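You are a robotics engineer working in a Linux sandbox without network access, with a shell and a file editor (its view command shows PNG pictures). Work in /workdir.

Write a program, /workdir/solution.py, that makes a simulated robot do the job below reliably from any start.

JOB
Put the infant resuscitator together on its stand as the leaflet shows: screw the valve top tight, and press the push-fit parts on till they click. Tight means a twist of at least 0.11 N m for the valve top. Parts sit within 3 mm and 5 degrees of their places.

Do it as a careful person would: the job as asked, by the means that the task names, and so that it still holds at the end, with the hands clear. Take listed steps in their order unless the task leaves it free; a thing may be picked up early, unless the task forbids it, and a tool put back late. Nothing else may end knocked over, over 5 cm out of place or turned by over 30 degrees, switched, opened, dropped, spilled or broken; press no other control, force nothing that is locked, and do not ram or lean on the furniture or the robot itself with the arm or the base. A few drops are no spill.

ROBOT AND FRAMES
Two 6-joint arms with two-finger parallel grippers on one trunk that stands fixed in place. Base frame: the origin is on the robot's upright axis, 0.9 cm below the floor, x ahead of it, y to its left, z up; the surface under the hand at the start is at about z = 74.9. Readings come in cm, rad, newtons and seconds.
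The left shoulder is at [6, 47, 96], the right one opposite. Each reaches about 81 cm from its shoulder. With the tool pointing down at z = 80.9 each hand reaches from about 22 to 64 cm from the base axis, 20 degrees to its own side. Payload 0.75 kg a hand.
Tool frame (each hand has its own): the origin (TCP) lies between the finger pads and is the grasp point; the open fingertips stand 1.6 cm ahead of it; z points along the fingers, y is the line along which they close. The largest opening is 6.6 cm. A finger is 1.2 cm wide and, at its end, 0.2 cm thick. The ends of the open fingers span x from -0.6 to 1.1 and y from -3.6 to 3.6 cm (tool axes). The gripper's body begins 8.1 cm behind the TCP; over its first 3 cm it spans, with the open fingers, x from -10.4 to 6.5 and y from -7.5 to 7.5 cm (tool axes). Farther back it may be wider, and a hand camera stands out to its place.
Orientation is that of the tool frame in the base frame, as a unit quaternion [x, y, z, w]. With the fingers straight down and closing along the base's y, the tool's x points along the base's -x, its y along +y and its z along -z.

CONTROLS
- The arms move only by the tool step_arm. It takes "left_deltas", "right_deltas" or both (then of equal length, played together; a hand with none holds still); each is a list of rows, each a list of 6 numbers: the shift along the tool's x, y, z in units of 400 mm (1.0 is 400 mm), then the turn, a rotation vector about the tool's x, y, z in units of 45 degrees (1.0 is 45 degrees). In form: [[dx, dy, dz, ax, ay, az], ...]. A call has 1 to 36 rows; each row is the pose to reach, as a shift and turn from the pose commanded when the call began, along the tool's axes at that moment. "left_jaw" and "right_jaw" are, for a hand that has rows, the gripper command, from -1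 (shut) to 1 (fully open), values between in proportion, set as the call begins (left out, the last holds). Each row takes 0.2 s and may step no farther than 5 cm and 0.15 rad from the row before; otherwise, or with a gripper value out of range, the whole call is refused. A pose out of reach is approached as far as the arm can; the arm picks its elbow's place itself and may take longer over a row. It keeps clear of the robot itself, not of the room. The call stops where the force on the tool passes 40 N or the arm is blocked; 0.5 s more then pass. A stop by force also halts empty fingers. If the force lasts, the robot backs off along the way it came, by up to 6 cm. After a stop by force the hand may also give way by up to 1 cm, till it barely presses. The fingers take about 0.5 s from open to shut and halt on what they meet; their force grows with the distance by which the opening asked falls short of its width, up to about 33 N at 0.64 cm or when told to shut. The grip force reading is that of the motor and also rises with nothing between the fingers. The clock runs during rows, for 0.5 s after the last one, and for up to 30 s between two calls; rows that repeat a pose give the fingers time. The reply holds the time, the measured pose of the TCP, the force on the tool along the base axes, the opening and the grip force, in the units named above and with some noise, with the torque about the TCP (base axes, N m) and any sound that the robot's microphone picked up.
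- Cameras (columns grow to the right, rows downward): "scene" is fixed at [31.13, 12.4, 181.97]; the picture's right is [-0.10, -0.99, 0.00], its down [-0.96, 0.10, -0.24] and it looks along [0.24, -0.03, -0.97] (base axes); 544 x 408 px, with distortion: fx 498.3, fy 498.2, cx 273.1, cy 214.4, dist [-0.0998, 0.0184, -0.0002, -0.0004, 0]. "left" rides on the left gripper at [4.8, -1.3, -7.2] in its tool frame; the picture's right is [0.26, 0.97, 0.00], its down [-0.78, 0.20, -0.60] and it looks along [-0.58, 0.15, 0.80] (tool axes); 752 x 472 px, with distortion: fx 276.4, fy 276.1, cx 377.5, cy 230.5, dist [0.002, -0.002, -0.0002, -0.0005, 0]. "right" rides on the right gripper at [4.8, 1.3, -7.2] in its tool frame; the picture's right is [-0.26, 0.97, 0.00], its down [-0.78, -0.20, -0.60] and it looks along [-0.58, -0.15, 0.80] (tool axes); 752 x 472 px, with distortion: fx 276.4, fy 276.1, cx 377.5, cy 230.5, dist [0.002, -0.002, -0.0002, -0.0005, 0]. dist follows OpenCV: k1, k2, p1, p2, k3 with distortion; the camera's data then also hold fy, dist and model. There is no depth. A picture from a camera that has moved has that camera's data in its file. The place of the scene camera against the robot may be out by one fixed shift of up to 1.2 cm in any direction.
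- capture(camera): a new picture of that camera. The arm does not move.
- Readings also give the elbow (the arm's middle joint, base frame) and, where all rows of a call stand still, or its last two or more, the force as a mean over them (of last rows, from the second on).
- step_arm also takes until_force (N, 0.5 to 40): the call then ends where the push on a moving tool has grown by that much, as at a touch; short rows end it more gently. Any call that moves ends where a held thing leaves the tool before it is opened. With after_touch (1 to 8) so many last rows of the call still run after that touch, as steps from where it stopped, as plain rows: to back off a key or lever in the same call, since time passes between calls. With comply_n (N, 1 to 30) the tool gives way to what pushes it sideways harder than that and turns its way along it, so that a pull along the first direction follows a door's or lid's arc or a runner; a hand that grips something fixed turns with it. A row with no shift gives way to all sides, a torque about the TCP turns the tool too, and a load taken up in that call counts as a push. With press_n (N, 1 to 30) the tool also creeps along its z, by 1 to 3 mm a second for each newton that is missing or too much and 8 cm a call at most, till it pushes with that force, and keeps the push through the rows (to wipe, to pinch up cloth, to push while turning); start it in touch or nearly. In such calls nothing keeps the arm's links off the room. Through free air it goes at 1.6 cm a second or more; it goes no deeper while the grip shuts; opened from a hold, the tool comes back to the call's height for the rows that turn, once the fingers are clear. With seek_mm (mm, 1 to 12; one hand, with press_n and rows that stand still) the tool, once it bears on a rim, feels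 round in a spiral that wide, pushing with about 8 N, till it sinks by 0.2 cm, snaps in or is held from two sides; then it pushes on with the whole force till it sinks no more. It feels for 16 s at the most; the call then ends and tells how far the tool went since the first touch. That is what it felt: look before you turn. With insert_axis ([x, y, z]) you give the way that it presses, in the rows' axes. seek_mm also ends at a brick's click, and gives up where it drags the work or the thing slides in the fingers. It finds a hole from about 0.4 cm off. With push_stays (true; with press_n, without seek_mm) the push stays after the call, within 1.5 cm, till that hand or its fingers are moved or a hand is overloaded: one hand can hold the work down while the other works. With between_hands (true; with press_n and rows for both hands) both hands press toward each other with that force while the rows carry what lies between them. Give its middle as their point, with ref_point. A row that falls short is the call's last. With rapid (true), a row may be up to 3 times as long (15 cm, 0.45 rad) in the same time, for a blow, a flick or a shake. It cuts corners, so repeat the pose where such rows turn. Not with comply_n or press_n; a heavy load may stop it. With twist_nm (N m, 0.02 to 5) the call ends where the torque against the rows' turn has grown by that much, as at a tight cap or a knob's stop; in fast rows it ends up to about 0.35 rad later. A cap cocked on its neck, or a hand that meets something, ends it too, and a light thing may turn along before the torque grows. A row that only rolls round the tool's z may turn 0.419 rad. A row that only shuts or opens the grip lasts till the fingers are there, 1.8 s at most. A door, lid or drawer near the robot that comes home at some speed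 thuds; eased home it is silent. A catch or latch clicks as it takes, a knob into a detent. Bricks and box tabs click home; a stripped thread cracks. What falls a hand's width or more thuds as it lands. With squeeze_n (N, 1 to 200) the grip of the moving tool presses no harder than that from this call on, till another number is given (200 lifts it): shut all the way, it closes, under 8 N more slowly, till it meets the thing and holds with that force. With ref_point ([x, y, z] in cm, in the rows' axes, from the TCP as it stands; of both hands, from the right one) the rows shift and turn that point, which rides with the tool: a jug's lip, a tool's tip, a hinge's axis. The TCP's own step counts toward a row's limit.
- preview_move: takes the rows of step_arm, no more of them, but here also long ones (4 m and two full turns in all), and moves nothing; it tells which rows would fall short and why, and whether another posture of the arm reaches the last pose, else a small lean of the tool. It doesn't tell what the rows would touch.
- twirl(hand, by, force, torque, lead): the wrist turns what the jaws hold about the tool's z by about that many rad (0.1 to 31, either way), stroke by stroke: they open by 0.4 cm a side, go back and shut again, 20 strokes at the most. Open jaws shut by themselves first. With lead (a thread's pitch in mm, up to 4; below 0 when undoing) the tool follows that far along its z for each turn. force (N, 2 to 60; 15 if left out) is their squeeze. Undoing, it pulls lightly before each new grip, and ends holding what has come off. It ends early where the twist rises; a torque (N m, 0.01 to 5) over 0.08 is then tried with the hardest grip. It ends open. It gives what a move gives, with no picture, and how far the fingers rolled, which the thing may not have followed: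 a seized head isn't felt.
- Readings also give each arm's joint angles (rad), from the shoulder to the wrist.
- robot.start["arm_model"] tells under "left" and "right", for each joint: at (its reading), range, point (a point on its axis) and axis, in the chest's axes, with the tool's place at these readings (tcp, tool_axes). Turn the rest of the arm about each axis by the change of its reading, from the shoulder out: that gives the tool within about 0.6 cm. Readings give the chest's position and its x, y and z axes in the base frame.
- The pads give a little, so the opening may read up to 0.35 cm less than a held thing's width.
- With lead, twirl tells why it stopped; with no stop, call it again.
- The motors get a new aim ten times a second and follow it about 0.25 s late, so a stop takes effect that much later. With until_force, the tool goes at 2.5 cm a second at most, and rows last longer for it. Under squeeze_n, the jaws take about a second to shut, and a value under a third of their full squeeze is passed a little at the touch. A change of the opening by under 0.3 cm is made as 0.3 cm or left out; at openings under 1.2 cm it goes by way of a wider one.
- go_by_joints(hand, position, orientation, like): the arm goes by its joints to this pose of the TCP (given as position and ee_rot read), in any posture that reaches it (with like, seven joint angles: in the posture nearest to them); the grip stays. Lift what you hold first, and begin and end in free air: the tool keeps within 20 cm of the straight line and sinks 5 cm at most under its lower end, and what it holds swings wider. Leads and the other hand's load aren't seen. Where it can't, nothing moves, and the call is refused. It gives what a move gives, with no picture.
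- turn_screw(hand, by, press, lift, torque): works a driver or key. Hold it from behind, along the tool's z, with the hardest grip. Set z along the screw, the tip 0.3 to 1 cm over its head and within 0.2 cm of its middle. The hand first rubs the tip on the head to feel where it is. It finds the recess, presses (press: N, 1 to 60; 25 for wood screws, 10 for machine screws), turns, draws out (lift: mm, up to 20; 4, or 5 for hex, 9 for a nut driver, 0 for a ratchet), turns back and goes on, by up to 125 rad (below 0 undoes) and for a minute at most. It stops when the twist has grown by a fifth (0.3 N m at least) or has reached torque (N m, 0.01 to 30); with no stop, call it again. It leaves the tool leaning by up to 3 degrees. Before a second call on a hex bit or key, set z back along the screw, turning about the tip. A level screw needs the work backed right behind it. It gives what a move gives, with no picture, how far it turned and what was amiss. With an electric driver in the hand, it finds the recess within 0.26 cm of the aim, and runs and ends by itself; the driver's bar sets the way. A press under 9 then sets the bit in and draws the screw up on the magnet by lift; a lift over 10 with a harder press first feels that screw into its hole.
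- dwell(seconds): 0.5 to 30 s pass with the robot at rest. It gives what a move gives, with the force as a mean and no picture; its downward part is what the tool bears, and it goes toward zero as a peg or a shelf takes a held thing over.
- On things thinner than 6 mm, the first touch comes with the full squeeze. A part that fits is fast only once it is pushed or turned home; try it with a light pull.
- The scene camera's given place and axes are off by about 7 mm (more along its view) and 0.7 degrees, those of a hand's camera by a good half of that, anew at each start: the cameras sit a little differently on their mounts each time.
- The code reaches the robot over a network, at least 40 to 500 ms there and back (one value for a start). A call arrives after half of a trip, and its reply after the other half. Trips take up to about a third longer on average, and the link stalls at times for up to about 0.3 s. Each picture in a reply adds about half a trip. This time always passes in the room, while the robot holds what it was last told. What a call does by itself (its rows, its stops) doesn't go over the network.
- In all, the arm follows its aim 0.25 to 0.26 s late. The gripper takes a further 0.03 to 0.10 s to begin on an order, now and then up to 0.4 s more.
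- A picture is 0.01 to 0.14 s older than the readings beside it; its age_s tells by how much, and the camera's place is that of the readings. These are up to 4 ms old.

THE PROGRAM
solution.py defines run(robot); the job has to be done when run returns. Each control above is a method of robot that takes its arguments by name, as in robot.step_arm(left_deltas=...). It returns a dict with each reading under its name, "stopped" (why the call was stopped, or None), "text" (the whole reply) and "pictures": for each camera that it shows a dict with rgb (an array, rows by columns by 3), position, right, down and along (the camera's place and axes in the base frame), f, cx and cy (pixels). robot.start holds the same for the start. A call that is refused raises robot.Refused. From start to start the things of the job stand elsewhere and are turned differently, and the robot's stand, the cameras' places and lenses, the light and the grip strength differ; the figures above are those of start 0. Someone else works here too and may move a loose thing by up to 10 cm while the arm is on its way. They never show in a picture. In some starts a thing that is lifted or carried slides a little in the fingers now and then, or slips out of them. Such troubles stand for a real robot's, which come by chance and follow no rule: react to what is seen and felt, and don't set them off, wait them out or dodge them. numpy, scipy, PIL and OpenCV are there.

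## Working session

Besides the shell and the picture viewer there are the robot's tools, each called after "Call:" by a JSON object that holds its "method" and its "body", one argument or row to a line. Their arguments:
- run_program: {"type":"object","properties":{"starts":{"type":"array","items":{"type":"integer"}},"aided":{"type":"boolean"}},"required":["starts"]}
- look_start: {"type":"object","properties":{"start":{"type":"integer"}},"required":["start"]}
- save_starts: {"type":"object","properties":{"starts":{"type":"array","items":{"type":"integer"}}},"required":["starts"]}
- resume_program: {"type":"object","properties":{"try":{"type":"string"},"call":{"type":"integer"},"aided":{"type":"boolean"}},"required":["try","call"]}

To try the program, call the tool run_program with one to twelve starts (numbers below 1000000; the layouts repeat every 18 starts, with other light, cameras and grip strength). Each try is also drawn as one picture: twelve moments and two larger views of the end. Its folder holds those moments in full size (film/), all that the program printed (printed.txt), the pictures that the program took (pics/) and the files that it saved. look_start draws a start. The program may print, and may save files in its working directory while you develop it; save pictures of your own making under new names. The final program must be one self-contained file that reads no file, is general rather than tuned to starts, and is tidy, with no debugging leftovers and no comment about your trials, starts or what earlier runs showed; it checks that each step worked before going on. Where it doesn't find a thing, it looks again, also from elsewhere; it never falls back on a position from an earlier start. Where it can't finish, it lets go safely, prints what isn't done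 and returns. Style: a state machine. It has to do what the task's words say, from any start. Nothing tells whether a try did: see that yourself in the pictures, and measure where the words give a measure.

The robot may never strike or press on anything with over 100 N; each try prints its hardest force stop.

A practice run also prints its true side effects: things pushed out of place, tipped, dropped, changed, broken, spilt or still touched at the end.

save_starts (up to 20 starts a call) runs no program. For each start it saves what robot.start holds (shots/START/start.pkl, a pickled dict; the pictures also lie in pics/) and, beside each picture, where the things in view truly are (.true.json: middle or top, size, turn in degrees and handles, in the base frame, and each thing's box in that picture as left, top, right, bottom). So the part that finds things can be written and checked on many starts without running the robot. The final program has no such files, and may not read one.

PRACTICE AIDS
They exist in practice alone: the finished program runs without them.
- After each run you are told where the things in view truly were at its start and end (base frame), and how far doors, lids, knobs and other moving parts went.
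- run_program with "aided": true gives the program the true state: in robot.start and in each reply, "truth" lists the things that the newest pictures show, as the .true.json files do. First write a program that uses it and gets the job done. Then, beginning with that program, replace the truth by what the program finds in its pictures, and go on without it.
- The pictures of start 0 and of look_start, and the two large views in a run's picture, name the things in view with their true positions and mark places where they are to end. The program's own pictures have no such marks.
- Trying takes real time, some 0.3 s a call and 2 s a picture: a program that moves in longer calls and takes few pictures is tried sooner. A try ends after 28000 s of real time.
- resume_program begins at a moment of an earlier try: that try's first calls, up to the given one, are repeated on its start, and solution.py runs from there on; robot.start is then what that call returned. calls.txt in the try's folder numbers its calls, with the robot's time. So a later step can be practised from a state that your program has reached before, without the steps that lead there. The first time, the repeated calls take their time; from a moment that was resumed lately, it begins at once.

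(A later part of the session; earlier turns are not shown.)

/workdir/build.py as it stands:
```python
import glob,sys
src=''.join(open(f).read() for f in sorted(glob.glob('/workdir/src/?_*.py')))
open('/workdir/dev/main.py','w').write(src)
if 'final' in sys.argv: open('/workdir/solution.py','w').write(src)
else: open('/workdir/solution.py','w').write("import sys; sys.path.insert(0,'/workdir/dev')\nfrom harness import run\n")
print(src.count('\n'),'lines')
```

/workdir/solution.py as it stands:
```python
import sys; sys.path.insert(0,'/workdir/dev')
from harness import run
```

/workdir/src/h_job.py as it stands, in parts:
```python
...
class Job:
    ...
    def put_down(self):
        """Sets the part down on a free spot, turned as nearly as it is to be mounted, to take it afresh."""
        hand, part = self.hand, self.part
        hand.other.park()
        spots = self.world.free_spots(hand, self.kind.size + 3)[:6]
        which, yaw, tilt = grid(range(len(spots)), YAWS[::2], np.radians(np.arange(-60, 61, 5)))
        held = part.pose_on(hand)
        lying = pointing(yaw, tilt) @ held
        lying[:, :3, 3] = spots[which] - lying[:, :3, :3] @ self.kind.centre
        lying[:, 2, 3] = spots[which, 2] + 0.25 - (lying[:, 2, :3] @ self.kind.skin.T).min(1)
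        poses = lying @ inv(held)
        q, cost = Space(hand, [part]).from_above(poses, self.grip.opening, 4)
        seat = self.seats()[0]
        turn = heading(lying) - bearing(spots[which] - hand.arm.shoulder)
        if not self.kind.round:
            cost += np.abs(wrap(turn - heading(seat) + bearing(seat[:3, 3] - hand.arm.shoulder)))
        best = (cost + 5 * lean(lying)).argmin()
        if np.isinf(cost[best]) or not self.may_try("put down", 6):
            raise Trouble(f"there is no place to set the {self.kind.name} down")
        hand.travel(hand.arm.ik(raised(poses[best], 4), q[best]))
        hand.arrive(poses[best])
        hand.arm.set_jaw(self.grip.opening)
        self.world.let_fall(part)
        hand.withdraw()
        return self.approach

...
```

```bash
cd /workdir; cat src/f_world.py
```

```text
# ---------------------------------------------------------------------------------------------
# The robot's picture of its surroundings
# ---------------------------------------------------------------------------------------------

FIXED = 1e-3
GRIPPER_BODY = [block((-2.7, 2.7), (-7.5, 7.5), (-12.5, -8.5), 0.2), block((-12, -3), (-2.6, 2.6), (-15, -10), 0.2),
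                block((-3, 3), (-3.5, 3.5), (-22, -12.5), 0.2)]
UPPER_ARM, FOREARM = [block((-8, 3), (-4, 4), (0, 33))], [block((-3, 32), (-4, 4), (-3.5, 3.5))]
AROUND = unit([v for v in itertools.product((-1, 0, 1), repeat=3) if any(v)])


@functools.lru_cache(64)
def fingers(gap, margin):
    return [finger_piece(FINGER[a:b], gap, side, margin) for side in (-1, 1) for a, b in ((0, 2), (1, 5), (4, 6))]


class Fingertip(Hull):
    """The end of a finger; only its silhouette short of the cut is a true edge."""

    def edges(self, eye, step):
        points, ways, rim = super().edges(eye, step)
        keep = rim & (points[:, 2] > FINGER[1][0] + 0.1)
        return points[keep], ways[keep], rim[keep]


class World:
    """The table, the things on it and the hands, as far as the pictures have shown them."""

    def __init__(self, link):
        self.link, self.estimate = link, Estimate()
        self.hands = [Hand(self, arm) for arm in link.arms]
        pictures = link.reply["pictures"]
        self.cameras = {"scene": Thing(self.estimate, None, None, camera_pose(pictures["scene"]), [1.0] * 3 + [0.01] * 3)}
        for hand in self.hands:
            mount = inv(hand.arm.fk(hand.arm.q)) @ camera_pose(pictures[hand.side])
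            self.cameras[hand.side] = Thing(self.estimate, None, hand, mount, [0.35, 0.3, 0.45] + [0.004] * 3)
        self.whites = {name: white_of(pictures[name]["rgb"]) for name in self.cameras}
        self.table = Thing(self.estimate, None, None, shift(z=74.0), [FIXED, FIXED, 1.2, 5e-4, 5e-4, 1e-4])
        self.things, self.furniture = {}, []
        self.false_leads = collections.defaultdict(list)     # where a close look did not bear a kind out
        self.edge = np.eye(4)   # a frame on the table's front edge, with x pointing inward
        self.whim = 0           # how much chance has a say in plans, so that one that failed is not just repeated
        self.dice = np.random.default_rng(0)

    @property
    def everything(self):
        return [*self.things.values(), *self.furniture]

    def near(self, point, distance, *but):
        return [thing for thing in self.things.values() if thing not in but and norm(thing.centre - point) < distance]

    def inland(self, spots):
        """How far places are from the table's front edge."""
        return (spots[..., :2] - self.edge[:2, 3]) @ self.edge[:2, 0]

    def floor(self, spots):
        """The height of the table, a tray or the stand's plate at these places."""
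        height = np.zeros(np.shape(spots)[:-1])
        for thing in self.everything:
            if thing.kind in (TRAY, STAND):
                *half, top = thing.kind.solids[thing.kind is STAND].corners.max(0)
                on_it = (np.abs((spots[..., :2] - thing.pose[:2, 3]) @ thing.pose[:2, :2]) < half).all(-1)
                height = np.where(on_it, top, height)
        return self.table.pose[2, 3] + height

    def free_spots(self, hand, room):
        """Places to set something down with that much room round it, the handiest first."""
        spots = np.stack(grid(np.arange(20.0, 70, 3), np.arange(-60.0, 61, 3)), 1)
        spots = np.c_[spots, self.floor(spots)]
        cloud = [put(thing.pose, np.vstack(thing.kind.skins[thing.kind is TRAY:]))[:, :2]
                 for thing in self.everything if thing.parent is not hand]
        free = np.minimum(cKDTree(np.vstack(cloud)).query(spots[:, :2])[0], self.inland(spots) - 4)
        cost = (np.abs(norm((spots - hand.arm.shoulder)[:, :2], axis=1) - 52) + 0.2 * norm(spots - hand.pose[:3, 3], axis=1)
                + 10 * (room - free).clip(0) - 10 * (spots[:, 2] - self.table.pose[2, 3]))
        return spots[cost.argsort()]

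    def look(self, camera):
        self.estimate.tidy()
        for hand in self.hands:
            hand.renew_play()
        picture = Picture(self.link.picture(camera), self.cameras[camera], self.whites[camera])
        for hand in self.hands:
            links = np.linalg.inv(hand.arm.links(hand.q)) @ picture.pose
            if hand.side == camera:
                picture.arms.append((fingers(hand.arm.gap, 0.09), links[6]))
            else:
                picture.arms += [(fingers(hand.arm.gap, 0.2) + GRIPPER_BODY, links[6]),
                                 (UPPER_ARM, links[1]), (FOREARM, links[2])]
        return picture

    def screens(self, picture, but=None):
        """All that may hide a thing in this picture."""
        eye = picture.pose
        return picture.arms + [(thing.kind.solids, inv(thing.pose) @ eye) for thing in self.everything
                               if thing is not but and thing.kind is not TRAY]

    def expect(self, picture, thing):
        """A thing's pose in a picture's camera frame, and the covariance of that."""
        pose, rates = self.estimate.relative(picture.chain, thing.chain())
        return pose, rates @ self.estimate.covariance @ rates.T + np.diag([0.03 ** 2] * 3 + [0.002 ** 2] * 3)

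    def measure(self, picture, thing, strict=False):
        """Fits a thing to a picture; if it is there, the estimate takes that in."""
        shape = thing.kind
        if thing.parent in self.hands and shape.grip.soft:
            arm = thing.parent.arm
            shape = shape.squashed(thing.pose_on(thing.parent)[1, :3], arm.gap + 0.003 * arm.grip_force)
        fit = track(picture, shape, *self.expect(picture, thing), self.screens(picture, thing))
        if fit.quality > 0.58 and fit.share > 0.7 if strict else fit.seen:
            self.estimate.add(as_sighting(fit, picture, shape, thing.chain()))
        return fit

    def measure_above(self, picture, part):
        """Looks for a part that may have stuck on the way down to its seat; tells if it is there."""
        pose, doubt = self.expect(picture, part)
        screens = self.screens(picture, part)
        quality, rise = max((track(picture, part.kind, pose @ shift(z=rise), doubt, screens).quality, rise)
                            for rise in np.arange(0.5, part.kind.entry + 0.7, 0.5))
        if quality > 0.55:
            part.settle(part.parent, part.pose_on(part.parent) @ shift(z=rise), [0.2, 0.2, 0.3, 0.1, 0.1, 0.1])
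        return quality > 0.55 and self.measure(picture, part).seen

    def measure_fingers(self, picture, hand):
        """Finds how a hand's camera sits, from the open fingers in its picture."""
        tips = Kind("fingers", [Fingertip(finger_piece(FINGER[:2], hand.arm.gap, side).corners) for side in (-1, 1)])
        expected, doubt = self.expect(picture, hand)
        outline = Outline(picture, tips, expected, spacing=6.0)
        shifts = np.stack(grid(*[np.arange(-1.3, 1.31, 0.1)] * 3), 1)
        pixels = picture.pixels(put(expected, outline.points + shifts[:, None]))
        light, dark = (np.log(picture.colours(pixels + k * outline.normals).mean(2).clip(0) + 20) for k in (3, -3))
        start = expected @ shift(*shifts[np.sqrt(np.abs(light - dark)).mean(1).argmax()])
        fit = snap(picture, tips, start, expected, doubt, (), (4.0, 2.5, 1.5, 1.0, 0.7))
        if fit.quality > 0.7:
            self.estimate.add(as_sighting(fit, picture, tips, hand.chain()))
        return fit.quality > 0.7

    def let_fall(self, part):
        """Notes that a part which was let go just above the ground now rests on it."""
        rests, spot = np.concatenate(part.kind.rests), part.centre
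        axes = slice(2 if part.kind.round else 0, 3)
        nearest = rests[(rests * part.pose)[:, :3, axes].sum((1, 2)).argmax()]
        self.note(part.kind, shift(*spot[:2], self.floor(spot)) @ nearest, 0.5)

    def note(self, kind, pose, spread):
        """Notes that a thing rests on the table or in a tray, about so near this pose in the base frame."""
        upright = abs(pose[2, 2]) > 0.99
        spread = [spread, spread, 0.03 if upright else 0.1, 0.002, 0.002, FIXED if kind.round and upright else 0.15]
        pose = inv(self.table.pose) @ pose
        if kind in (TRAY, LEAFLET):
            self.furniture.append(Thing(self.estimate, kind, self.table, pose, spread))
            return self.furniture[-1]
        if kind in self.things:
            self.things[kind].settle(self.table, pose, spread)
        else:
            self.things[kind] = Thing(self.estimate, kind, self.table, pose, spread)
        return self.things[kind]

    def forget(self, *kinds):
        for thing in self.everything:
            if thing.kind in kinds:
                del self.estimate.current[thing]
                self.things.pop(thing.kind, None)
        self.furniture = [thing for thing in self.furniture if thing.kind not in kinds]


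class Space:
    """What one hand has to keep clear of at this moment."""

    def __init__(self, hand, ignore=(), also=(), bare=None):
        world = hand.world
        self.hand, self.world = hand, world
        things = [thing for thing in world.everything if thing not in ignore]
        self.load = [put(thing.pose_on(hand), thing.kind.skin[::9]) for thing in things if thing.parent is hand]
        cloud = [put(thing.pose, thing.kind.skin) for thing in things if thing.parent is not hand]
        cloud += [put(bare.pose, skin) for skin in bare.kind.skins[1:]] if bare else []
        for q, gap in [(hand.other.q, hand.other.arm.gap), *also]:
            centres, radii = hand.other.balls(q, gap)
            cloud.append((centres[:, None] + 1.45 * radii[:, None, None] * AROUND).reshape(-1, 3))
        self.cloud = cKDTree(np.vstack(cloud))

    def clearance(self, q, gap):
        centres, radii = self.hand.balls(q, gap, self.load)
        from_things = self.cloud.query(centres, distance_upper_bound=8)[0]
        from_trunk = np.maximum(centres[..., 0] - 17, centres[..., 2] - 88)
        return (np.minimum(np.minimum(from_things, from_trunk), centres[..., 2] - self.world.floor(centres)) - radii).min(-1)

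    def cost(self, q, gap):
        """How awkward postures are; infinite for those out of reach or in collision."""
        room = self.hand.room(q)
        able = room.min(-1) > 0
        clear = np.full(able.shape, -1.0)
        clear[able] = self.clearance(q[able], gap)
        cost = (np.exp(-room.clip(0) / 0.25).sum(-1) + np.exp(-np.abs(q[..., 4]) / 0.25) + np.exp(-clear.clip(0) / 0.5)
                + 0.15 * np.abs(np.sin(q[..., 3])) + 0.03 * np.abs(q[..., 5]) + 0.05 * np.abs(q[..., 3]))
        return np.where(clear > 0, cost, np.inf)

    def postures(self, poses, gap, *on_the_way):
        """For each tool pose the better posture and its cost: the worst of it and of the poses on the way to it."""
        best, least = 0.0, np.full(len(poses), np.inf)
        for wrist in ([0, 0, 0, 0, 900, 0], [0, 0, 0, 0, -900, 0]):
            q = self.hand.arm.ik(poses, np.array(wrist))
            cost = np.where(np.abs(q[:, 3]) < 2.0, 0.0, np.inf)
            for others in (poses, *on_the_way):
                left = np.isfinite(cost)
                there = self.hand.arm.ik(others[left], q[left])
                swing = np.abs(there - q[left]).max(1)
                cost[left] = np.maximum(cost[left], self.cost(there, gap) + swing ** 2)
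            best, least = np.where((cost < least)[:, None], q, best), np.minimum(cost, least)
        return best, least - 0.1 * self.world.whim * self.world.dice.gumbel(size=len(least))

    def from_above(self, poses, gap, rise):
        return self.postures(poses, gap, raised(poses, rise), raised(poses, rise / 2.5))


class Hand(Tool):
    """Moves a tool to true poses, clear of what is known to be around."""

    def __init__(self, world, arm):
        super().__init__(world.estimate, arm)
        self.world, self.side = world, arm.side
        self.outward = 1 if arm.side == "left" else -1
        self.rest = np.array([0.0, -0.35, 1.95, 0.0, 1.3, 0.0])

    @property
    def other(self):
        return next(hand for hand in self.world.hands if hand is not self)

    def look(self):
        return self.world.look(self.side)

    def room(self, q):
        """How far each joint is from the end of its range."""
        return np.minimum(q - self.offsets.value - self.arm.low, self.arm.high - q + self.offsets.value)

    def balls(self, q, gap, load=()):
        """Centres and radii of balls that cover the forearm, the gripper and its load, with a margin."""
        cuts = np.array(FINGER)[::-1]
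        balls = [(x, y, -10.4, 3.0) for x in (-1, 1) for y in (-6, -3, 0, 3, 6)]
        balls += [(-5, 0, -12.5, 3.5), (-8.5, 0, -12.3, 4.6), (5.3, -1.4 * self.outward, -7.8, 2.2)]
        balls += [(0, 0, z, 4.8) for z in (-14, -17, -20)]
        for z in (1.35, 0.7, -0.2, -1.3, -2.7, -4.6, -6.8):
            x0, x1, inner, _, outer = (np.interp(z, cuts[:, 0], column) for column in cuts.T[1:])
            r = max((outer - inner) / 2, 0.22)
            balls += [(x, side * (gap + inner + outer) / 2, z, r + 0.08 * (1.6 - z))
                      for x in np.linspace(x0 + r, x1 - r, 3) for side in (-1, 1)]
        balls = np.array(balls + [(*point, 0.4) for points in load for point in points])
        links = self.arm.links(q)
        forearm = np.outer(np.linspace(0, 25, 6), [1, 0, 0])
        centres = [points @ np.swapaxes(link[..., :3, :3], -1, -2) + link[..., None, :3, 3]
                   for points, link in ((balls[:, :3], links[6]), (forearm, links[2]))]
        return np.concatenate(centres, -2), np.r_[balls[:, 3], np.full(len(forearm), 5.5)]

    def travel(self, goal, pace=1.0, jaw=None):
        """Goes to a posture by the shortest of a few ways that is clear."""
        space, start = Space(self), self.q
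        ups = []
        for q in (start, goal):
            inward = -spin(Z, q[0])[:3, 0]
            vias = [self.arm.ik(shift(*up * UP + back * inward) @ self.arm.fk(q), q)
                    for up, back in ((5, 2), (12, 6), (3, 12), (22, 14))]
            ups.append([[]] + [[via] for via in vias if self.room(via).min() > 0])
        folded = [np.r_[q[0], self.rest[1:]] for q in (start, goal)]
        ways = [np.array([start, *a, *middle, *b, goal]) for a in ups[0] for b in ups[1] for middle in ([], folded)]
        ways.sort(key=lambda way: (np.abs(np.diff(way, axis=0)) @ LEVERS).sum())
        gaps = {self.arm.gap, self.arm.gap if jaw is None else jaw}
        for wanted in (1.5, 0.3):
            for way in ways:
                along = np.r_[0, (np.abs(np.diff(way, axis=0)) @ LEVERS).cumsum()]
                at = np.linspace(0, along[-1], int(along[-1] / 2) + 2)
                path = np.stack([np.interp(at, along, joint) for joint in way.T], 1)
                clear = np.min([space.clearance(path, gap) for gap in gaps], 0)
                needed = np.minimum(np.minimum(clear[0] + 0.03 * at, clear[-1] + 0.03 * at[::-1]) - 0.15, wanted)
                if (clear >= needed).all():
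                    return self.arm.follow([self.as_read(q) for q in way[1:]], pace, jaw=jaw)
        raise Trouble(f"no clear way for the {self.side} arm")

    def park(self):
        if np.abs(self.q - self.rest).max() > 0.1:
            self.travel(self.rest)

    def line(self, pose, pace=0.3, **options):
        """Goes straight to a pose."""
        q, start = self.q, self.pose
        step = between(start, pose)
        path = []
        for share in np.linspace(0, 1, int(norm(step * np.repeat([0.7, 10], 3))) + 2)[1:]:
            q = self.arm.ik(start @ change(share * step), q)
            if (self.room(q) < -np.array([0.04, 0.04, 0.12, 0.04, 0.04, 0.04])).any():
                raise Trouble(f"out of the {self.side} arm's reach")
            path.append(self.as_read(q))
        self.arm.follow(path, pace, **options)

    def withdraw(self):
        """Draws the open fingers off what they are round, by the easiest way that does not brush it."""
        angle = np.radians(np.arange(-90, 91, 15))
        far = np.array([[1.5], [3.0], [4.5]])
        poses = self.pose @ shift(far * np.sin(angle), 0, -far * np.cos(angle))
        q = self.arm.ik(poses, self.q)
        room = self.room(q).min(-1)
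        cost = np.exp(-room / 0.05) + np.exp(-Space(self).clearance(q, self.arm.gap) / 0.3) + ((q - self.q) ** 2).max(-1)
        self.line(poses[-1, (cost.sum(0) + 0.5 * angle ** 2 - 0.15 * poses[-1, :, 2, 3]).argmin()])

    def correct(self, pose, point=TIP, tolerance=0.08, free=True):
        """Brings a point of the tool right above or below its place in a pose, mostly by the wrist."""
        ease, behind = np.array([0.7, 0.3, 0.6, 4.0, 4.0, 0.0]), np.zeros(6)
        for _ in range(4):
            at = put(self.pose, point)
            miss = (put(pose, point) - at)[:2]
            if norm(miss) < tolerance:
                break
            rates = self.arm.rates(self.q, at)[:2] * ease
            q = self.arm.q + ease * (rates.T @ np.linalg.solve(rates @ rates.T + 50 * np.eye(2), miss))
            self.arm.follow([q + behind], 0.15, free)
            behind += 0.0 if free else 0.3 * (q - self.arm.q)

    def arrive(self, pose, point=TIP):
        """Goes to a pose close by, in as many steps as it takes for a point of the tool to be there."""
        self.line(shift(z=0.1) @ pose, 0.15)
        for _ in range(3):
            if abs(put(pose, point)[2] - put(self.pose, point)[2]) < 0.12:
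                break
            self.line(pose, 0.15)
        self.correct(pose, point)

    def press(self, pose, point, most):
        """Pushes down toward a pose, ever harder, until something clicks."""
        clicks = self.arm.link.clicks
        for force in [4, *np.arange(4, most, 3), most]:
            above = put(self.pose, point)[2] - put(pose, point)[2]
            if self.arm.link.clicks > clicks or above < -0.6:
                break
            if self.arm.drive([self.bearing(shift(z=above) @ pose, -force * UP, point)] * 3):
                break
        dbg('press', force, put(self.pose, point) - put(pose, point), self.arm.link.reply[self.side + '_ft_force'])

    def bearing(self, pose, force, point=TIP):
        """Where to aim the motors so that the tool stands at a pose and pushes with a force at a point of it."""
        q = self.as_read(self.arm.ik(pose, self.q))
        load = force @ self.arm.rates(q, put(self.arm.fk(q), point))[:3]
        return q + self.arm.sag(q) + self.arm.urge * self.arm.friction + load / STIFFNESS

    def relax(self):
        """Stops pushing, without moving."""
        self.arm.urge = np.zeros(6)
        self.arm.glide(self.bearing(self.pose, -1.5 * UP))

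    def get_clear(self):
        """Lets go of whatever is between the fingers and goes to rest."""
        if Space(self).clearance(self.q, self.arm.gap) < 2:
            self.arm.set_jaw(min(self.arm.gap + 1.5, OPEN))
            self.withdraw()
        self.park()

    def view(self, point, distance=18.0, elevation=0.9, bearing=0.0, also=()):
        """Points the camera at a place: from about that far and high, and that much round from the arm's line."""
        camera = self.world.cameras[self.side].pose_on(self)[:3, 3]
        far, high, round_by, ahead = grid([0, 3, 6, 10, 16, 24], [-0.45, -0.3, -0.15, 0, 0.15, 0.3],
                                          [-0.6, -0.3, 0, 0.3, 0.6], [0.25, 0.6, 0.85])
        ray = unit(np.stack([-np.sin(ahead), np.full(len(far), 0.15 * self.outward), np.cos(ahead)], 1))
        x, y, _ = point - self.arm.shoulder
        poses = (shift(*point) @ pointing(np.arctan2(y, x) + bearing + round_by, np.pi / 2 - elevation - high - ahead)
                 @ shift(*-(camera + ray * (distance + far)[:, None]).T))
        q, cost = Space(self, also=also).postures(poses, OPEN, shift(z=-1.5) @ poses)
        cost += 0.07 * far + 4 * high ** 2 + 0.8 * round_by ** 2
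        if np.isinf(cost.min()):
            raise Trouble(f"the {self.side} camera cannot be brought to see {np.round(point)}")
        self.travel(q[cost.argmin()], jaw=OPEN)
```

```bash
cd /workdir; sed -i 's/turn = heading(lying) - bearing(/turn = heading(lying) - azimuth(/; s/heading(seat) + bearing(seat/heading(seat) + azimuth(seat/' src/h_job.py; python build.py; cat dev/sim.py; cd dev; time OMP_NUM_THREADS=1 OPENBLAS_NUM_THREADS=1 python sim.py 'range(18)' '[0]' 2>&1 | tail -60
```

```text
2237 lines
"sim.py 'layouts' 'seeds' [v]: the state machine on a kinematic stand-in; seed>0 moves parts, seed>=100 also tips them"
import sys;sys.path.insert(0,'/workdir/dev')
import main,lib,pickle,time,traceback,multiprocessing as mp
from main import *
np.set_printoptions(precision=2,suppress=True,linewidth=220)
KINDS={k.name:k for k in vars(main).values() if isinstance(k,Kind)}
S=pickle.load(open('/workdir/runs/026_start36/log.pkl','rb'))[3]
for p in S['pictures'].values():p['rgb']=lib.rgb(p).astype(np.float32)
V='v' in sys.argv
class G:pass
main.dbg=lambda *a:V and print('    dbg',*a);main.truth=lambda k:''
main.print=lambda *a:(G.out.append(a[0]),V and print(*a))
class R:
    start=S;Refused=KeyError
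    def __init__(s):s.k=Link(s);s.o=dict(S,pictures={});s.n=0
    def capture(s,camera):return dict(pictures={camera:S['pictures'][camera]})
    def go_by_joints(s,hand,**kw):
        for a in s.k.arms:
            if a.side==hand:a.aim=a.q.copy()
        return dict(s.o)
    def dwell(s,**kw):return dict(s.o)
    def step_arm(s,**kw):
        s.n+=1;j=G.job;heard=''
        for a in s.k.arms:
            T=a.fk(a.aim);last=T
            for r in kw.get(a.side+'_deltas',[]):
                P=T@change(np.array(r)*np.repeat([40,np.pi/4],3));d=between(last,P);last=P;assert norm(d[:3])<5 and norm(d[3:])<.15,d
                a.aim=a.ik(P,a.aim);a.q=np.clip(a.q,a.aim-a.sag(a.aim)-FRICTION,a.aim-a.sag(a.aim)+FRICTION)
                if G.pressing:a.q=G.pressing[a.side]
            if a.side+'_jaw' in kw:
                g=(kw[a.side+'_jaw']+1)*3.3
                s.o[a.side+'_finger_gap']=g or {'hold_body':4,'pull_stand':.5,'square_up':2}.get(G.state) or j.kind.grip.width;s.o[a.side+'_grasp_force']=30*(not g)
            s.o[a.side+'_joint angles']=np.insert(a.q*a.mirror,2,0);s.o[a.side+'_position']=a.fk(a.q)[:3,3]
            s.o[a.side+'_torque']=[0,0,.3*(j.tries['stroke',5]>1)]
        if G.state=='screw':j.part.settle(j.things[BODY],j.seat,[.03]*6)
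        if G.pressing and j.kind.fit=='push' and G.state=='press_home':heard='snap'
        return dict(s.o,heard=heard)
_press=Hand.press
def press(s,*a):G.pressing={x.side:x.q.copy() for x in G.r.k.arms};_press(s,*a);G.pressing=None
Hand.press=press
def measure(w,pic,thing,strict=False):
    pose=inv(pic.pose)@thing.pose
    if put(pose,thing.kind.centre)[2]<2:return Fit(pose)
    o=Outline(pic,thing.kind,pose,w.screens(pic,thing),2.);return Fit(pose,.7*(o.enough and o.share>.15),o.share)
World.measure=measure;World.measure_above=lambda *a:False
Job.sees=lambda s,hand,thing,*o:s.world.measure(hand.look(),thing).seen
def new(s,owner,spread,c=0):s.current[owner]=u=Unknown();return u
Estimate.new=new
def find_all(s,parts):
    for k in parts:
        if k not in s.world.things:s.world.note(k,G.poses[k],.1)
Search.find_all=find_all;Search.find_stand=lambda s:None
_post=Space.postures
def postures(s,poses,gap,*way):
    G.plan=(s,poses,gap,way);return _post(s,poses,gap,*way)
Space.postures=postures
def why():
    s,poses,gap,way=G.plan;a=s.hand.arm;best=[]
    for wr in(900,-900):
        q=a.ik(poses,np.array([0,0,0,0,wr,0]));Q=np.array([q]+[a.ik(p,q) for p in way]);ok=(np.minimum(Q-a.low,a.high-Q).min((0,2))>0)&(abs(q[:,3])<2)
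        if ok.any():
            c=s.clearance(Q[:,ok],gap)
            for i in c.min(0).argsort()[-2:]:
                q=Q[:,ok][c[:,i].argmin(),i];C,R=s.hand.balls(q,gap,s.load);d,k=s.cloud.query(C);b=(np.minimum(d,C[:,2]-s.world.floor(C))-R).argmin()
                print('   why',s.hand.side,ok.sum(),c[:,i],'ball',put(inv(a.fk(q)),C[b]),'at',s.cloud.data[k[b]],'q',q,'lean %.0f'%np.degrees(np.pi-lean(a.fk(q))))
def one(a):
    i,seed=a;G.out=[];G.pressing=None;G.r=r=R();G.job=j=Job(r);w=j.world;G.state='survey';t0=time.process_time()
    things,w.edge,table=pickle.load(open(f'/workdir/dev/lay/{i}.pkl','rb'));w.table.settle(None,table,0)
    for n,p in things:w.note(KINDS[n],p,.1)
    rng=np.random.default_rng(a)
    for k in LEAFLET_ORDER if seed else []:
        p=w.things[k].pose;c=w.things[k].centre;w.forget(k);cloud=cKDTree(np.vstack([put(t.pose,np.vstack(t.kind.skins[t.kind is TRAY:]))[:,:2] for t in w.everything]))
        for _ in range(30):
            P=shift(*spin(Z,rng.uniform(0,7))[:2,0]*rng.uniform(0,10))@shift(*c)@spin(Z,rng.uniform(0,7))@shift(*-c)@p;cc=put(P,k.centre)
            if seed>=100:R_=k.rests[rng.integers(len(k.rests))];P=shift(*cc[:2],w.floor(cc))@R_[rng.integers(len(R_))]
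            if w.floor(cc)==w.floor(c) and w.inland(cc)>5 and cloud.query(put(P,k.skin)[:,:2])[0].min()>1.2:p=P;break
        w.note(k,p,.1)
    G.poses={k:t.pose for k,t in w.things.items()}
    for h in j.hands:h.arm.follow([h.rest])
    state=j.calibrate;notes=[]
    try:
        while state:
            G.state=state.__name__;k=j.kind
            if V:print(G.state,k and k.name,j.hand.side,j.hand.q)
            if G.state=='put_down':notes.append('pd:'+k.name[-4:])
            if G.state=='recover':
                notes.append('[%s%s]'%(G.out[-1],' %s %s lean %.0f'%(k.name[-4:],j.part.centre[:2].round(),np.degrees(lean(j.part.pose))) if j.part else ''))
                if 'why' in sys.argv and j.tries['recover',len(j.to_do)]==1:why()
                if j.tries['recover',len(j.to_do)]>1:
                    if not k:break
                    for h in j.hands:
                        for x in (h.arm,r.k.arms[h.side=='right']):x.q=h.rest.copy();x.aim=h.rest.copy()
                    w.note(k,G.poses[k],.1).settle(w.things[k.on],inv(w.things[k.on].pose)@j.seats()[0],0);j.to_do.pop(0);notes[-1]='SKIP';state=j.approach if j.to_do else None;w.whim=0;continue
            if G.state=='square_up' and not j.tries['square up',0]:h=w.things[HOUSING];h.settle(h.parent,h.pose_on(h.parent)@spin(Z,rng.choice([-.2,.2])),0)
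            state=j.step(state)
    except Exception: notes.append(traceback.format_exc()[-600:])
    return a,notes,w.things[STAND].centre[:2].round(),time.process_time()-t0
if __name__=='__main__':
    A=[(i,s) for s in eval(sys.argv[2]) for i in eval(sys.argv[1])]
    for a,notes,c,t in map(one,A) if V else mp.Pool(2).imap(one,A):
        if notes:print(a,c,*notes,flush=True)
    print('cpu',t)
(0, 0) [41.  5.] pd:rter
(1, 0) [35. -9.] pd:body
(4, 0) [39. -4.] pd:iter
(6, 0) [44. -8.] pd:body
(7, 0) [38.  3.] pd:iter
(10, 0) [37.  2.] [hold_body: the valve body cannot be held  top [37.  2.] lean 1] SKIP
(11, 0) [42. -7.] pd:body
(12, 0) [38.  2.] [hold_body: the valve body cannot be held  top [38.  2.] lean 1] SKIP pd:rter
(14, 0) [38.  3.] [hold_body: the valve body cannot be held  top [38.  3.] lean 1] SKIP
(17, 0) [40. -4.] pd:body
cpu 26.047443041000008
real	3m40.338s
user	6m58.872s
sys	0m0.221s
```

```bash
cd /workdir/dev; time OMP_NUM_THREADS=1 OPENBLAS_NUM_THREADS=1 python sim.py '[10,12]' '[0]' why 2>&1 | tail -30; cat /workdir/src/c_arm.py
```

```text
(10, 0) [37.  2.] [hold_body: the valve body cannot be held  top [37.  2.] lean 1] SKIP
   why right 103 [-0.14  1.    1.95  2.84] ball [0.19 3.03 0.7 ] at [34.5   0.55 92.15] q [ 0.67  1.02  1.34  1.99  1.65 -2.39] lean 110
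   why right 103 [-0.14  1.04  2.2   3.36] ball [0.24 2.85 1.35] at [34.45  0.66 92.15] q [ 0.65  1.07  1.15  1.82  1.68 -2.21] lean 105
   why right 223 [-0.15  0.98  2.21  3.36] ball [0.19 3.03 0.7 ] at [34.5   0.55 92.15] q [ 0.66  0.97  1.37 -1.21 -1.58  0.77] lean 105
   why right 223 [-0.14  1.    1.95  2.84] ball [0.19 3.03 0.7 ] at [34.5   0.55 92.15] q [ 0.67  1.02  1.34 -1.15 -1.65  0.75] lean 110
(12, 0) [38.  2.] [hold_body: the valve body cannot be held  top [38.  2.] lean 1] SKIP pd:rter
cpu 26.167696688


# ---------------------------------------------------------------------------------------------
# The arms
# ---------------------------------------------------------------------------------------------

OPEN = 6.6
STIFFNESS = np.array([80, 280, 250, 90, 140, 12]) * 100.0        # of the joints, N cm a rad
FRICTION = np.array([2, 12.5, 7, 3.5, 3, 1.5]) / 1000           # by how much a moving joint trails its aim
LEVERS = np.array([55, 50, 35, 15, 22, 8])                       # about how far each joint swings the gripper, cm a rad
# Cuts through a finger: z, least x, most x, inner y, outer y at the least x and at the most x.
FINGER = [(1.6, -0.224, 0.746, 0.0, 0.165, 0.165), (-2.5, -1.683, 1.562, 0.398, 1.6, 1.979),
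          (-3.6, -2.1, 2.0, 0.5, 2.0, 2.9), (-4.8, -2.5, 2.2, 0.6, 2.4, 3.1), (-6.5, -2.6, 2.0, 0.8, 2.6, 2.6),
          (-9.0, -2.6, 2.2, 0.8, 3.0, 3.0)]


def finger_piece(cuts, gap, side, margin=0.0):
    corners = [(x, side * (y + gap / 2), z) for z, x0, x1, inner, outer0, outer1 in cuts
               for x, y in ((x0, inner), (x1, inner), (x0, outer0), (x1, outer1))]
    return Hull(corners, margin)


class Trouble(Exception):
    """A step did not work."""


class Hopeless(Trouble):
    """Trying again would not help."""


class Arm:
    """One arm: its geometry, its last readings and its motion.

    Joint angles are those of the right arm; the left one's are mirrored to match.  The motors are
    aimed past the wanted angles by the lag that friction and weight were last seen to cause.
    """

    def __init__(self, link, side):
        self.link, self.side = link, side
        self.mirror = np.array([-1, 1, 1, -1, 1, -1]) if side == "left" else np.ones(6)
        model = link.reply["arm_model"][side]
        shoulder, elbow, wrist = np.array(model["point"])[[1, 3, 5]]
        self.shoulder = shoulder + link.reply["chest position"]
        self.upper, self.fore, self.hand = norm(elbow - shoulder), norm(wrist - elbow), norm(model["tcp"] - wrist)
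        self.q = self.canonical(model["at"])
        self.crook = wrap(np.arctan2((elbow - shoulder) @ spin(Z, self.q[0])[:3, 0], (elbow - shoulder)[2]) - self.q[1])
        self.low, self.high = np.delete(model["range"], 2, 0).T + [[0.07], [-0.07]]
        self.low[2] = self.crook + 0.22
        self.aim, self.way = self.q.copy(), np.zeros(6)
        self.trim, self.friction, self.urge = np.zeros(6), FRICTION.copy(), np.zeros(6)
        self.gap, self.grip_force = link.reply[side + "_finger_gap"], 0.0

    def canonical(self, angles):
        return np.delete(angles, 2) * self.mirror

    def read(self, reply):
        """Takes in a reply; the position is given more finely than the angles and refines them."""
        q = self.canonical(reply[self.side + "_joint angles"])
        rates = self.rates(q)[:3]
        miss = reply[self.side + "_position"] - self.fk(q)[:3, 3]
        q += (rates.T @ np.linalg.solve(rates @ rates.T + 400 * np.eye(3), miss)).clip(-6e-4, 6e-4)
        self.q, self.way = q, (self.way + (q - self.q) / 0.002).clip(-1, 1)
        self.gap, self.grip_force = reply[self.side + "_finger_gap"], reply[self.side + "_grasp_force"]

    def links(self, q):
        """The frame after each joint, and the tool's."""
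        q = np.moveaxis(q, -1, 0)
        return list(itertools.accumulate([
            shift(*self.shoulder) @ spin(Z, q[0]),
            spin(Y, q[1] + self.crook),
            shift(z=self.upper) @ spin(Y, q[2] - self.crook - np.pi / 2),
            shift(x=self.fore) @ spin(X, q[3]),
            spin(Y, q[4]),
            spin(X, q[5]),
            shift(x=self.hand) @ LYING], np.matmul))

    def fk(self, q):
        return self.links(q)[-1]

    def rates(self, q, point=None):
        """How each joint shifts a point that rides with the tool (else the TCP), and turns the tool."""
        links = np.array(self.links(q))
        axes = links[np.arange(6), :3, [Z, Y, Y, X, Y, X]]
        point = links[-1, :3, 3] if point is None else point
        return np.hstack([np.cross(axes, point - links[:6, :3, 3]), axes]).T

    def ik(self, pose, like):
        """Joint angles for tool poses, with the wrist flipped the way that is nearer to like."""
        x, y, z = np.moveaxis(pose[..., :3, 3] - self.hand * pose[..., :3, 2] - self.shoulder, -1, 0)
        span = x * x + y * y + z * z
        bend = np.arccos(((span - self.upper ** 2 - self.fore ** 2) / (2 * self.upper * self.fore)).clip(-1, 1))
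        rise = np.arctan2(self.fore * np.sin(bend), self.upper + self.fore * np.cos(bend))
        waist, upper = np.arctan2(y, x), np.arctan2(np.hypot(x, y), z) - rise
        w = spin(Y, np.pi / 2 - upper - bend) @ spin(Z, -waist) @ pose @ LYING.T
        q = np.stack([waist, upper - self.crook, bend + self.crook, np.arctan2(w[..., 1, 0], -w[..., 2, 0]),
                      np.arccos(w[..., 0, 0].clip(-1, 1)), np.arctan2(w[..., 0, 1], w[..., 0, 2])], -1)
        flipped = wrap(q * [1, 1, 1, 1, -1, 1] + np.pi * np.array([0, 0, 0, 1, 0, 1]))
        return np.where(norm(flipped - like, axis=-1, keepdims=True) < norm(q - like, axis=-1, keepdims=True),
                        flipped, q)

    def anchor(self):
        """Makes the pose that rows count from a known one, by going to where the tool is."""
        pose = self.fk(self.q)
        aim = self.q.copy()
        self.link.call("go_by_joints", hand=self.side, position=pose[:3, 3].tolist(),
                       orientation=Rotation.from_matrix(pose[:3, :3]).as_quat().tolist(),
                       like=np.insert(aim * self.mirror, 2, 0).tolist())
        self.aim = aim

    def drive(self, aims, jaw=None, **options):
        """Aims the motors at each of these joint angles in turn; returns why it was stopped, if it was."""
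        if jaw is not None:
            options[self.side + "_jaw"] = float(np.clip(2 * jaw / OPEN - 1, -1, 1))
        steps = []
        for a, b in zip([self.aim, *aims], aims):
            step = between(self.fk(a), self.fk(b))
            steps += list(np.linspace(a, b, int(max(norm(step[:3]) / 4.8, norm(step[3:]) / 0.144)) + 2)[1:])
        for part in np.array_split(np.array(steps), (len(steps) + 35) // 36):
            start = self.fk(self.aim)
            rows = [(between(start, pose) / np.repeat([40, np.pi / 4], 3)).tolist() for pose in self.fk(part)]
            reply = self.link.call("step_arm", **{self.side + "_deltas": rows}, **options)
            stopped = reply["stopped"] or ("out of reach" if "out of reach" in reply["text"] else None)
            if stopped:
                self.aim = self.q.copy()
                return stopped
            self.aim = part[-1].copy()
        return None

    def glide(self, aim, rows=3):
        return self.drive(np.linspace(self.aim, aim, rows + 1)[1:])

    def sag(self, q):
        """By how much the motors must be aimed off to stand at q, friction aside."""
        forearm = np.sin(q[1] + q[2])
        return self.trim - np.array([0, 0.0115 * np.sin(q[1] + self.crook) + 0.011 * forearm, 0.011 * forearm, 0, 0.001, 0])

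    def follow(self, path, pace=1.0, free=True, **options):
        """Moves along a path of joint angles, easing in and out; in free air the miss trims the aim."""
        path = np.vstack([self.q, path])
        steps = np.abs(np.diff(path, axis=0))
        rows = np.maximum(steps @ LEVERS / 4.2, steps.sum(1) / 0.135) / pace
        count = int(1.25 * rows.sum()) + 2
        speed = np.minimum(np.minimum(np.arange(count) + 1, count - np.arange(count)), max(0.2 * count, 1))
        along = np.cumsum(speed) / speed.sum() * rows.sum()
        aims, last = [], self.q
        for q in np.stack([np.interp(along, np.r_[0, rows.cumsum()], joint) for joint in path.T], 1):
            moving = np.abs(q - last) > 0.25 * FRICTION
            self.urge = np.where(moving, np.sign(q - last), self.urge)
            last = np.where(moving, q, last)
            aims.append(q + self.sag(q) + self.urge * self.friction)
        stopped = self.drive(aims + aims[-1:], **options)
        if stopped:
            raise Trouble(f"the {self.side} arm was stopped: {stopped}")
        if free:
            if np.abs(path[-1] - self.q).max() > 0.05:
                raise Trouble(f"something is in the {self.side} arm's way")
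            miss = (path[-1] - self.q).clip(-0.01, 0.01)
            self.trim = (self.trim + 0.3 * miss).clip(-0.025, 0.025)
            self.friction += 0.15 * miss * self.urge * (np.abs(path[-1] - path[-2]) > 0.008)
            self.friction = self.friction.clip(0.4 * FRICTION, 1.8 * FRICTION)

    def set_jaw(self, opening, squeeze=200.0):
        stopped = self.drive([self.aim] * (5 if squeeze >= 30 else 12), jaw=opening, squeeze_n=squeeze)
        if stopped:
            self.drive([self.aim] * 8, jaw=opening, squeeze_n=squeeze)

    def shut(self, squeeze=200.0):
        """Touches gently before it grips."""
        self.set_jaw(0, 6)
        self.set_jaw(0, squeeze)


class Link:
    """The calls to the robot; keeps both arms' readings up to date and counts the clicks that are heard."""

    def __init__(self, robot):
        self.robot, self.reply, self.clicks = robot, robot.start, 0
        self.arms = [Arm(self, "left"), Arm(self, "right")]

    def call(self, name, **arguments):
        try:
            self.reply = getattr(self.robot, name)(**arguments)
        except self.robot.Refused as refusal:
            raise Trouble(f"{name} was refused: {refusal}") from refusal
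        self.listen(self.reply)
        for arm in self.arms:
            arm.read(self.reply)
        return self.reply

    def picture(self, camera):
        reply = self.robot.capture(camera=camera)
        self.listen(reply)
        return reply["pictures"][camera]

    def listen(self, reply):
        """A push fit snaps as it goes home, and pops if it comes loose again."""
        heard = str(reply.get("heard", ""))
        self.clicks += heard.count("snap") - heard.count("pop")
real	0m26.943s
user	0m50.686s
sys	0m0.170s
```

```bash
cd /workdir/dev; sed -i 's/for i in c.min(0).argsort()\[-2:\]:/for i in c.min(0).argsort()[-int(os.environ.get("N",2)):]:/; s/^import main,lib/import os,main,lib/' sim.py; N=12 OMP_NUM_THREADS=1 OPENBLAS_NUM_THREADS=1 python sim.py '[10]' '[0]' why v 2>&1 | grep -B3 -A25 "cannot be held" | head -40
```

```text
steady valve top right [ 1.12  0.57  1.14 -0.32  1.13 -2.3 ]
    dbg press 6 [0.   0.   0.45] [-0.1, -0.5, -0.2]
hold_body valve top left [-0.79 -0.17  1.98 -0.34  0.85  0.64]
hold_body: the valve body cannot be held
recover valve top left [-0.97  0.74  0.78 -0.    1.62 -0.  ]
   why right 103 [-0.3   0.46  1.88  1.59] ball [ 0.71 -3.27 -0.2 ] at [33.89  0.15 92.55] q [0.67 0.81 1.59 1.96 1.35 0.67] lean 95
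   why right 103 [-0.18  1.08  1.58  2.79] ball [ 0.24 -2.85  1.35] at [34.45  0.66 92.15] q [0.64 0.96 1.19 1.6  1.53 0.99] lean 90
   why right 103 [-0.18  1.09  1.87  1.67] ball [ 0.24 -2.85  1.35] at [34.45  0.66 92.15] q [0.64 1.   1.18 1.67 1.58 0.96] lean 95
   why right 103 [-0.17  1.07  1.6   0.37] ball [ 0.24 -2.85  1.35] at [34.45  0.66 92.15] q [0.64 1.04 1.16 1.74 1.63 0.94] lean 100
   why right 103 [-0.17  0.96  1.56  2.81] ball [ 0.24 -2.85  1.35] at [34.25  1.11 92.15] q [0.65 0.85 1.42 1.72 1.39 0.86] lean 90
   why right 103 [-0.17  0.96  1.86  1.56] ball [ 0.24 -2.85  1.35] at [34.25  1.11 92.15] q [0.65 0.9  1.41 1.79 1.46 0.82] lean 95
   why right 103 [-0.16  0.97  1.11  0.07] ball [ 0.24 -2.85  1.35] at [34.25  1.11 92.15] q [0.65 0.94 1.39 1.86 1.52 0.78] lean 100
   why right 103 [-0.15  1.08  2.13  3.37] ball [0.24 2.85 1.35] at [34.45  0.66 92.15] q [ 0.64  1.03  1.17  1.74  1.63 -2.2 ] lean 100
   why right 103 [-0.15  0.97  2.12  3.39] ball [0.19 3.03 0.7 ] at [34.5   0.55 92.15] q [ 0.65  0.93  1.39  1.86  1.52 -2.35] lean 100
   why right 103 [-0.15  0.98  2.21  3.36] ball [0.19 3.03 0.7 ] at [34.5   0.55 92.15] q [ 0.66  0.97  1.37  1.93  1.58 -2.38] lean 105
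   why right 103 [-0.14  1.    1.95  2.84] ball [0.19 3.03 0.7 ] at [34.5   0.55 92.15] q [ 0.67  1.02  1.34  1.99  1.65 -2.39] lean 110
   why right 103 [-0.14  1.04  2.2   3.36] ball [0.24 2.85 1.35] at [34.45  0.66 92.15] q [ 0.65  1.07  1.15  1.82  1.68 -2.21] lean 105
   why right 223 [-0.25  0.47  0.89  0.04] ball [ 0.71 -3.27 -0.2 ] at [33.89  0.15 92.25] q [ 0.68  0.86  1.57 -1.12 -1.43 -2.51] lean 100
   why right 223 [-0.18  1.08  1.58  2.79] ball [ 0.24 -2.85  1.35] at [34.45  0.66 92.15] q [ 0.64  0.96  1.19 -1.54 -1.53 -2.15] lean 90
   why right 223 [-0.18  1.09  1.87  1.67] ball [ 0.24 -2.85  1.35] at [34.45  0.66 92.15] q [ 0.64  1.    1.18 -1.47 -1.58 -2.18] lean 95
   why right 223 [-0.18  0.51  1.95  2.12] ball [ 0.12  3.27 -0.2 ] at [33.89  0.15 92.15] q [ 0.7   0.95  1.52 -1.   -1.58  0.59] lean 110
   why right 223 [-0.17  1.07  1.6   0.37] ball [ 0.24 -2.85  1.35] at [34.45  0.66 92.15] q [ 0.64  1.04  1.16 -1.4  -1.63 -2.2 ] lean 100
   why right 223 [-0.17  0.96  1.56  2.81] ball [ 0.24 -2.85  1.35] at [34.25  1.11 92.15] q [ 0.65  0.85  1.42 -1.42 -1.39 -2.28] lean 90
   why right 223 [-0.17  0.96  1.86  1.56] ball [ 0.24 -2.85  1.35] at [34.25  1.11 92.15] q [ 0.65  0.9   1.41 -1.35 -1.46 -2.32] lean 95
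   why right 223 [-0.16  0.97  1.11  0.07] ball [ 0.24 -2.85  1.35] at [34.25  1.11 92.15] q [ 0.65  0.94  1.39 -1.28 -1.52 -2.36] lean 100
   why right 223 [-0.15  1.08  2.13  3.37] ball [0.24 2.85 1.35] at [34.45  0.66 92.15] q [ 0.64  1.03  1.17 -1.4  -1.63  0.95] lean 100
   why right 223 [-0.15  0.97  2.12  3.39] ball [0.19 3.03 0.7 ] at [34.5   0.55 92.15] q [ 0.65  0.93  1.39 -1.28 -1.52  0.79] lean 100
   why right 223 [-0.15  0.98  2.21  3.36] ball [0.19 3.03 0.7 ] at [34.5   0.55 92.15] q [ 0.66  0.97  1.37 -1.21 -1.58  0.77] lean 105
   why right 223 [-0.14  1.    1.95  2.84] ball [0.19 3.03 0.7 ] at [34.5   0.55 92.15] q [ 0.67  1.02  1.34 -1.15 -1.65  0.75] lean 110
check valve top left [ 0.   -0.35  1.95 -0.    1.3  -0.  ]
    dbg CHECK valve top True False [-0.03 -0.11  0.01] 0.5270642393401266 0.0005942888074000259 
hold_body valve top left [-1.07  0.27  1.36  0.2   1.08 -0.46]
hold_body: the valve body cannot be held
recover valve top left [-0.97  0.74  0.78  0.    1.62  0.  ]
approach membrane ring left [ 0.   -0.35  1.95  0.    1.3   0.  ]
pick membrane ring right [0.41 0.16 2.31 0.02 0.95 0.03]
    dbg hold right 1.3768328026491339 25.0 0.00011902495293912613 [ 0.12  0.43  2.15  0.58  0.81 -2.38]
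carry membrane ring right [ 0.12  0.29  2.14  0.51  0.94 -2.28]
align membrane ring right [ 0.99  0.49  1.05  0.    1.17 -0.01]
insert membrane ring right [ 0.99  0.49  1.07  0.    1.14 -0.01]
```

```bash
cd /workdir; ls runs | tail -15; ls runs/026_start36 runs/026_start36/film; ls pics | head
```

```text
025_start32
025_start33
025_start34
025_start35
026_start36
026_start37
026_start38
026_start39
026_start40
026_start41
026_start42
026_start43
026_start44
027_start38
028_start38
runs/026_start36:
calls.txt
ck
film
film.png
fits
log.pkl
log.txt
moves.txt
pics
printed.txt
seen.pkl
solution.py

runs/026_start36/film:
00_0s.png
01_39s.png
02_144s.png
03_208s.png
04_328s.png
05_462s.png
06_711s.png
07_974s.png
08_1207s.png
09_1414s.png
10_1688s.png
11_1895s.png
```

View /workdir/runs/026_start36/film.png

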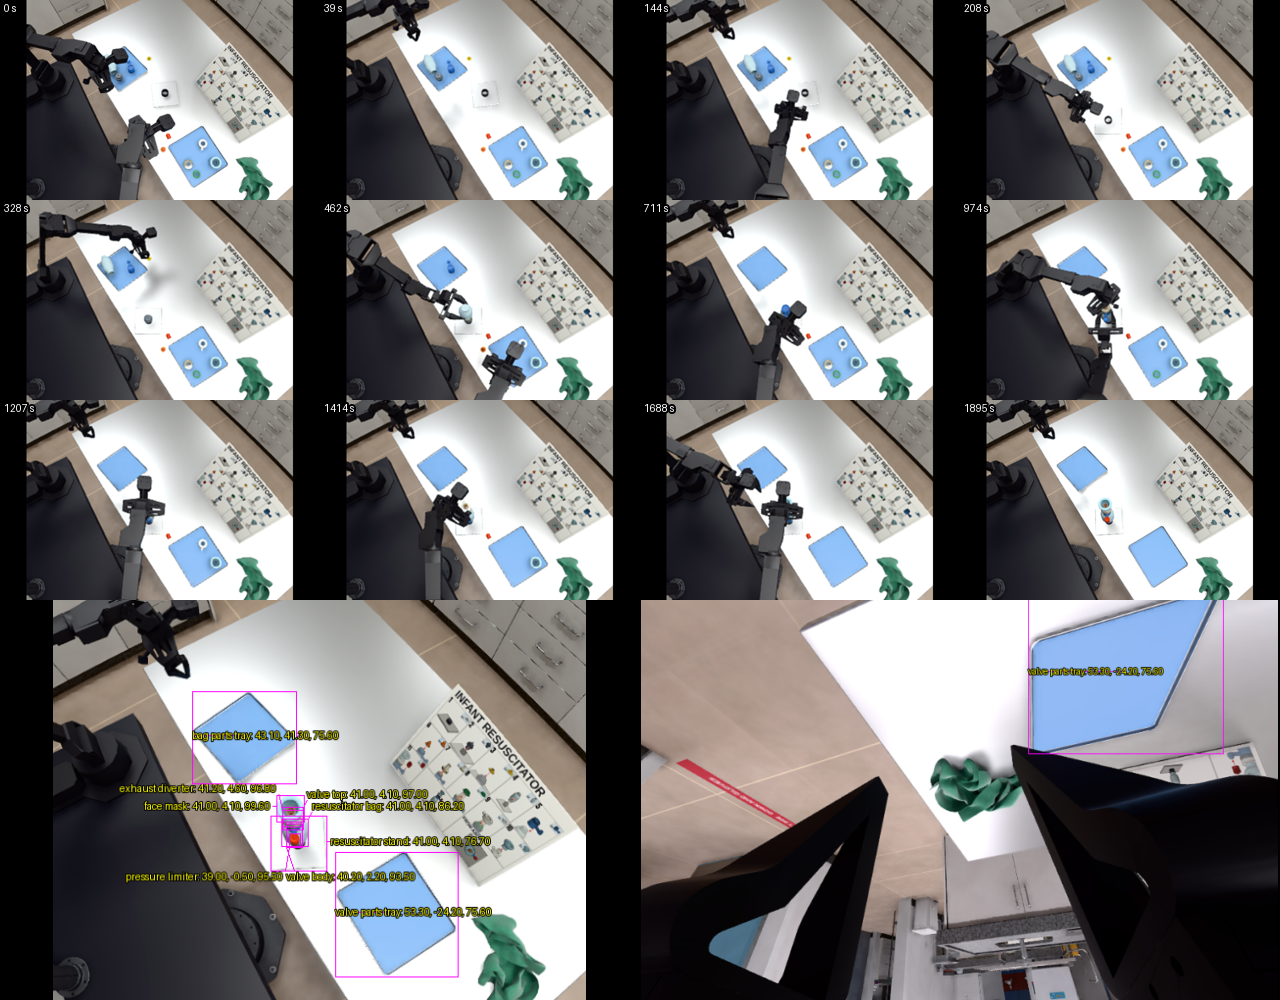

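```bash
cd /workdir; sed -i 's/centres\[..., 2\] - 88)/centres[..., 2] - 85)/' src/f_world.py; python build.py; cd dev; N=4 OMP_NUM_THREADS=1 OPENBLAS_NUM_THREADS=1 python sim.py '[10,12,14]' '[0]' why 2>&1 | tail -30
```

```text
2237 lines
(12, 0) [38.  2.] pd:rter
   why right 96 [-0.17  0.96  1.78  0.88] ball [ 0.24 -2.85  1.35] at [35.05  1.47 92.4 ] q [0.64 1.02 1.13 1.68 1.56 0.99] lean 95
   why right 96 [-0.16  0.97  0.47 -0.17] ball [ -8.5   0.  -12.3] at [ 49.42 -13.09  76.83] q [0.54 1.08 1.11 1.69 1.7  0.96] lean 100
   why right 96 [-0.15  0.97  2.08  3.33] ball [0.19 3.03 0.7 ] at [35.39  0.96 92.4 ] q [ 0.65  1.05  1.12  1.76  1.61 -2.17] lean 100
   why right 96 [-0.15  0.98  2.21  3.36] ball [0.19 3.03 0.7 ] at [35.39  0.96 92.4 ] q [ 0.65  1.09  1.1   1.83  1.66 -2.19] lean 105
   why right 228 [ 0.18  0.12  0.41 -0.05] ball [-0.09  2.85  1.35] at [32.38 -0.02 92.48] q [ 1.07  0.73  2.12  0.14 -1.54 -0.04] lean 105
   why right 228 [0.   0.94 0.9  0.94] ball [ 5.3  1.4 -7.8] at [32.9  -2.9  98.99] q [ 1.14  0.62  1.93  0.47 -1.02  2.89] lean 90
   why right 228 [0.55 0.38 0.21 0.04] ball [ 0.58 -2.85  1.35] at [32.54  0.73 92.47] q [ 1.32  0.64  2.03  0.78 -1.31  2.81] lean 95
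   why right 228 [0.55 0.38 0.21 0.04] ball [ 0.58 -2.85  1.35] at [32.54  0.73 92.47] q [ 1.21  0.6   2.14  0.48 -1.29  2.96] lean 95
(14, 0) [38.  3.] [hold_body: no clear way for the right arm  top [38.  3.] lean 1] SKIP
cpu 26.834024935000002
```

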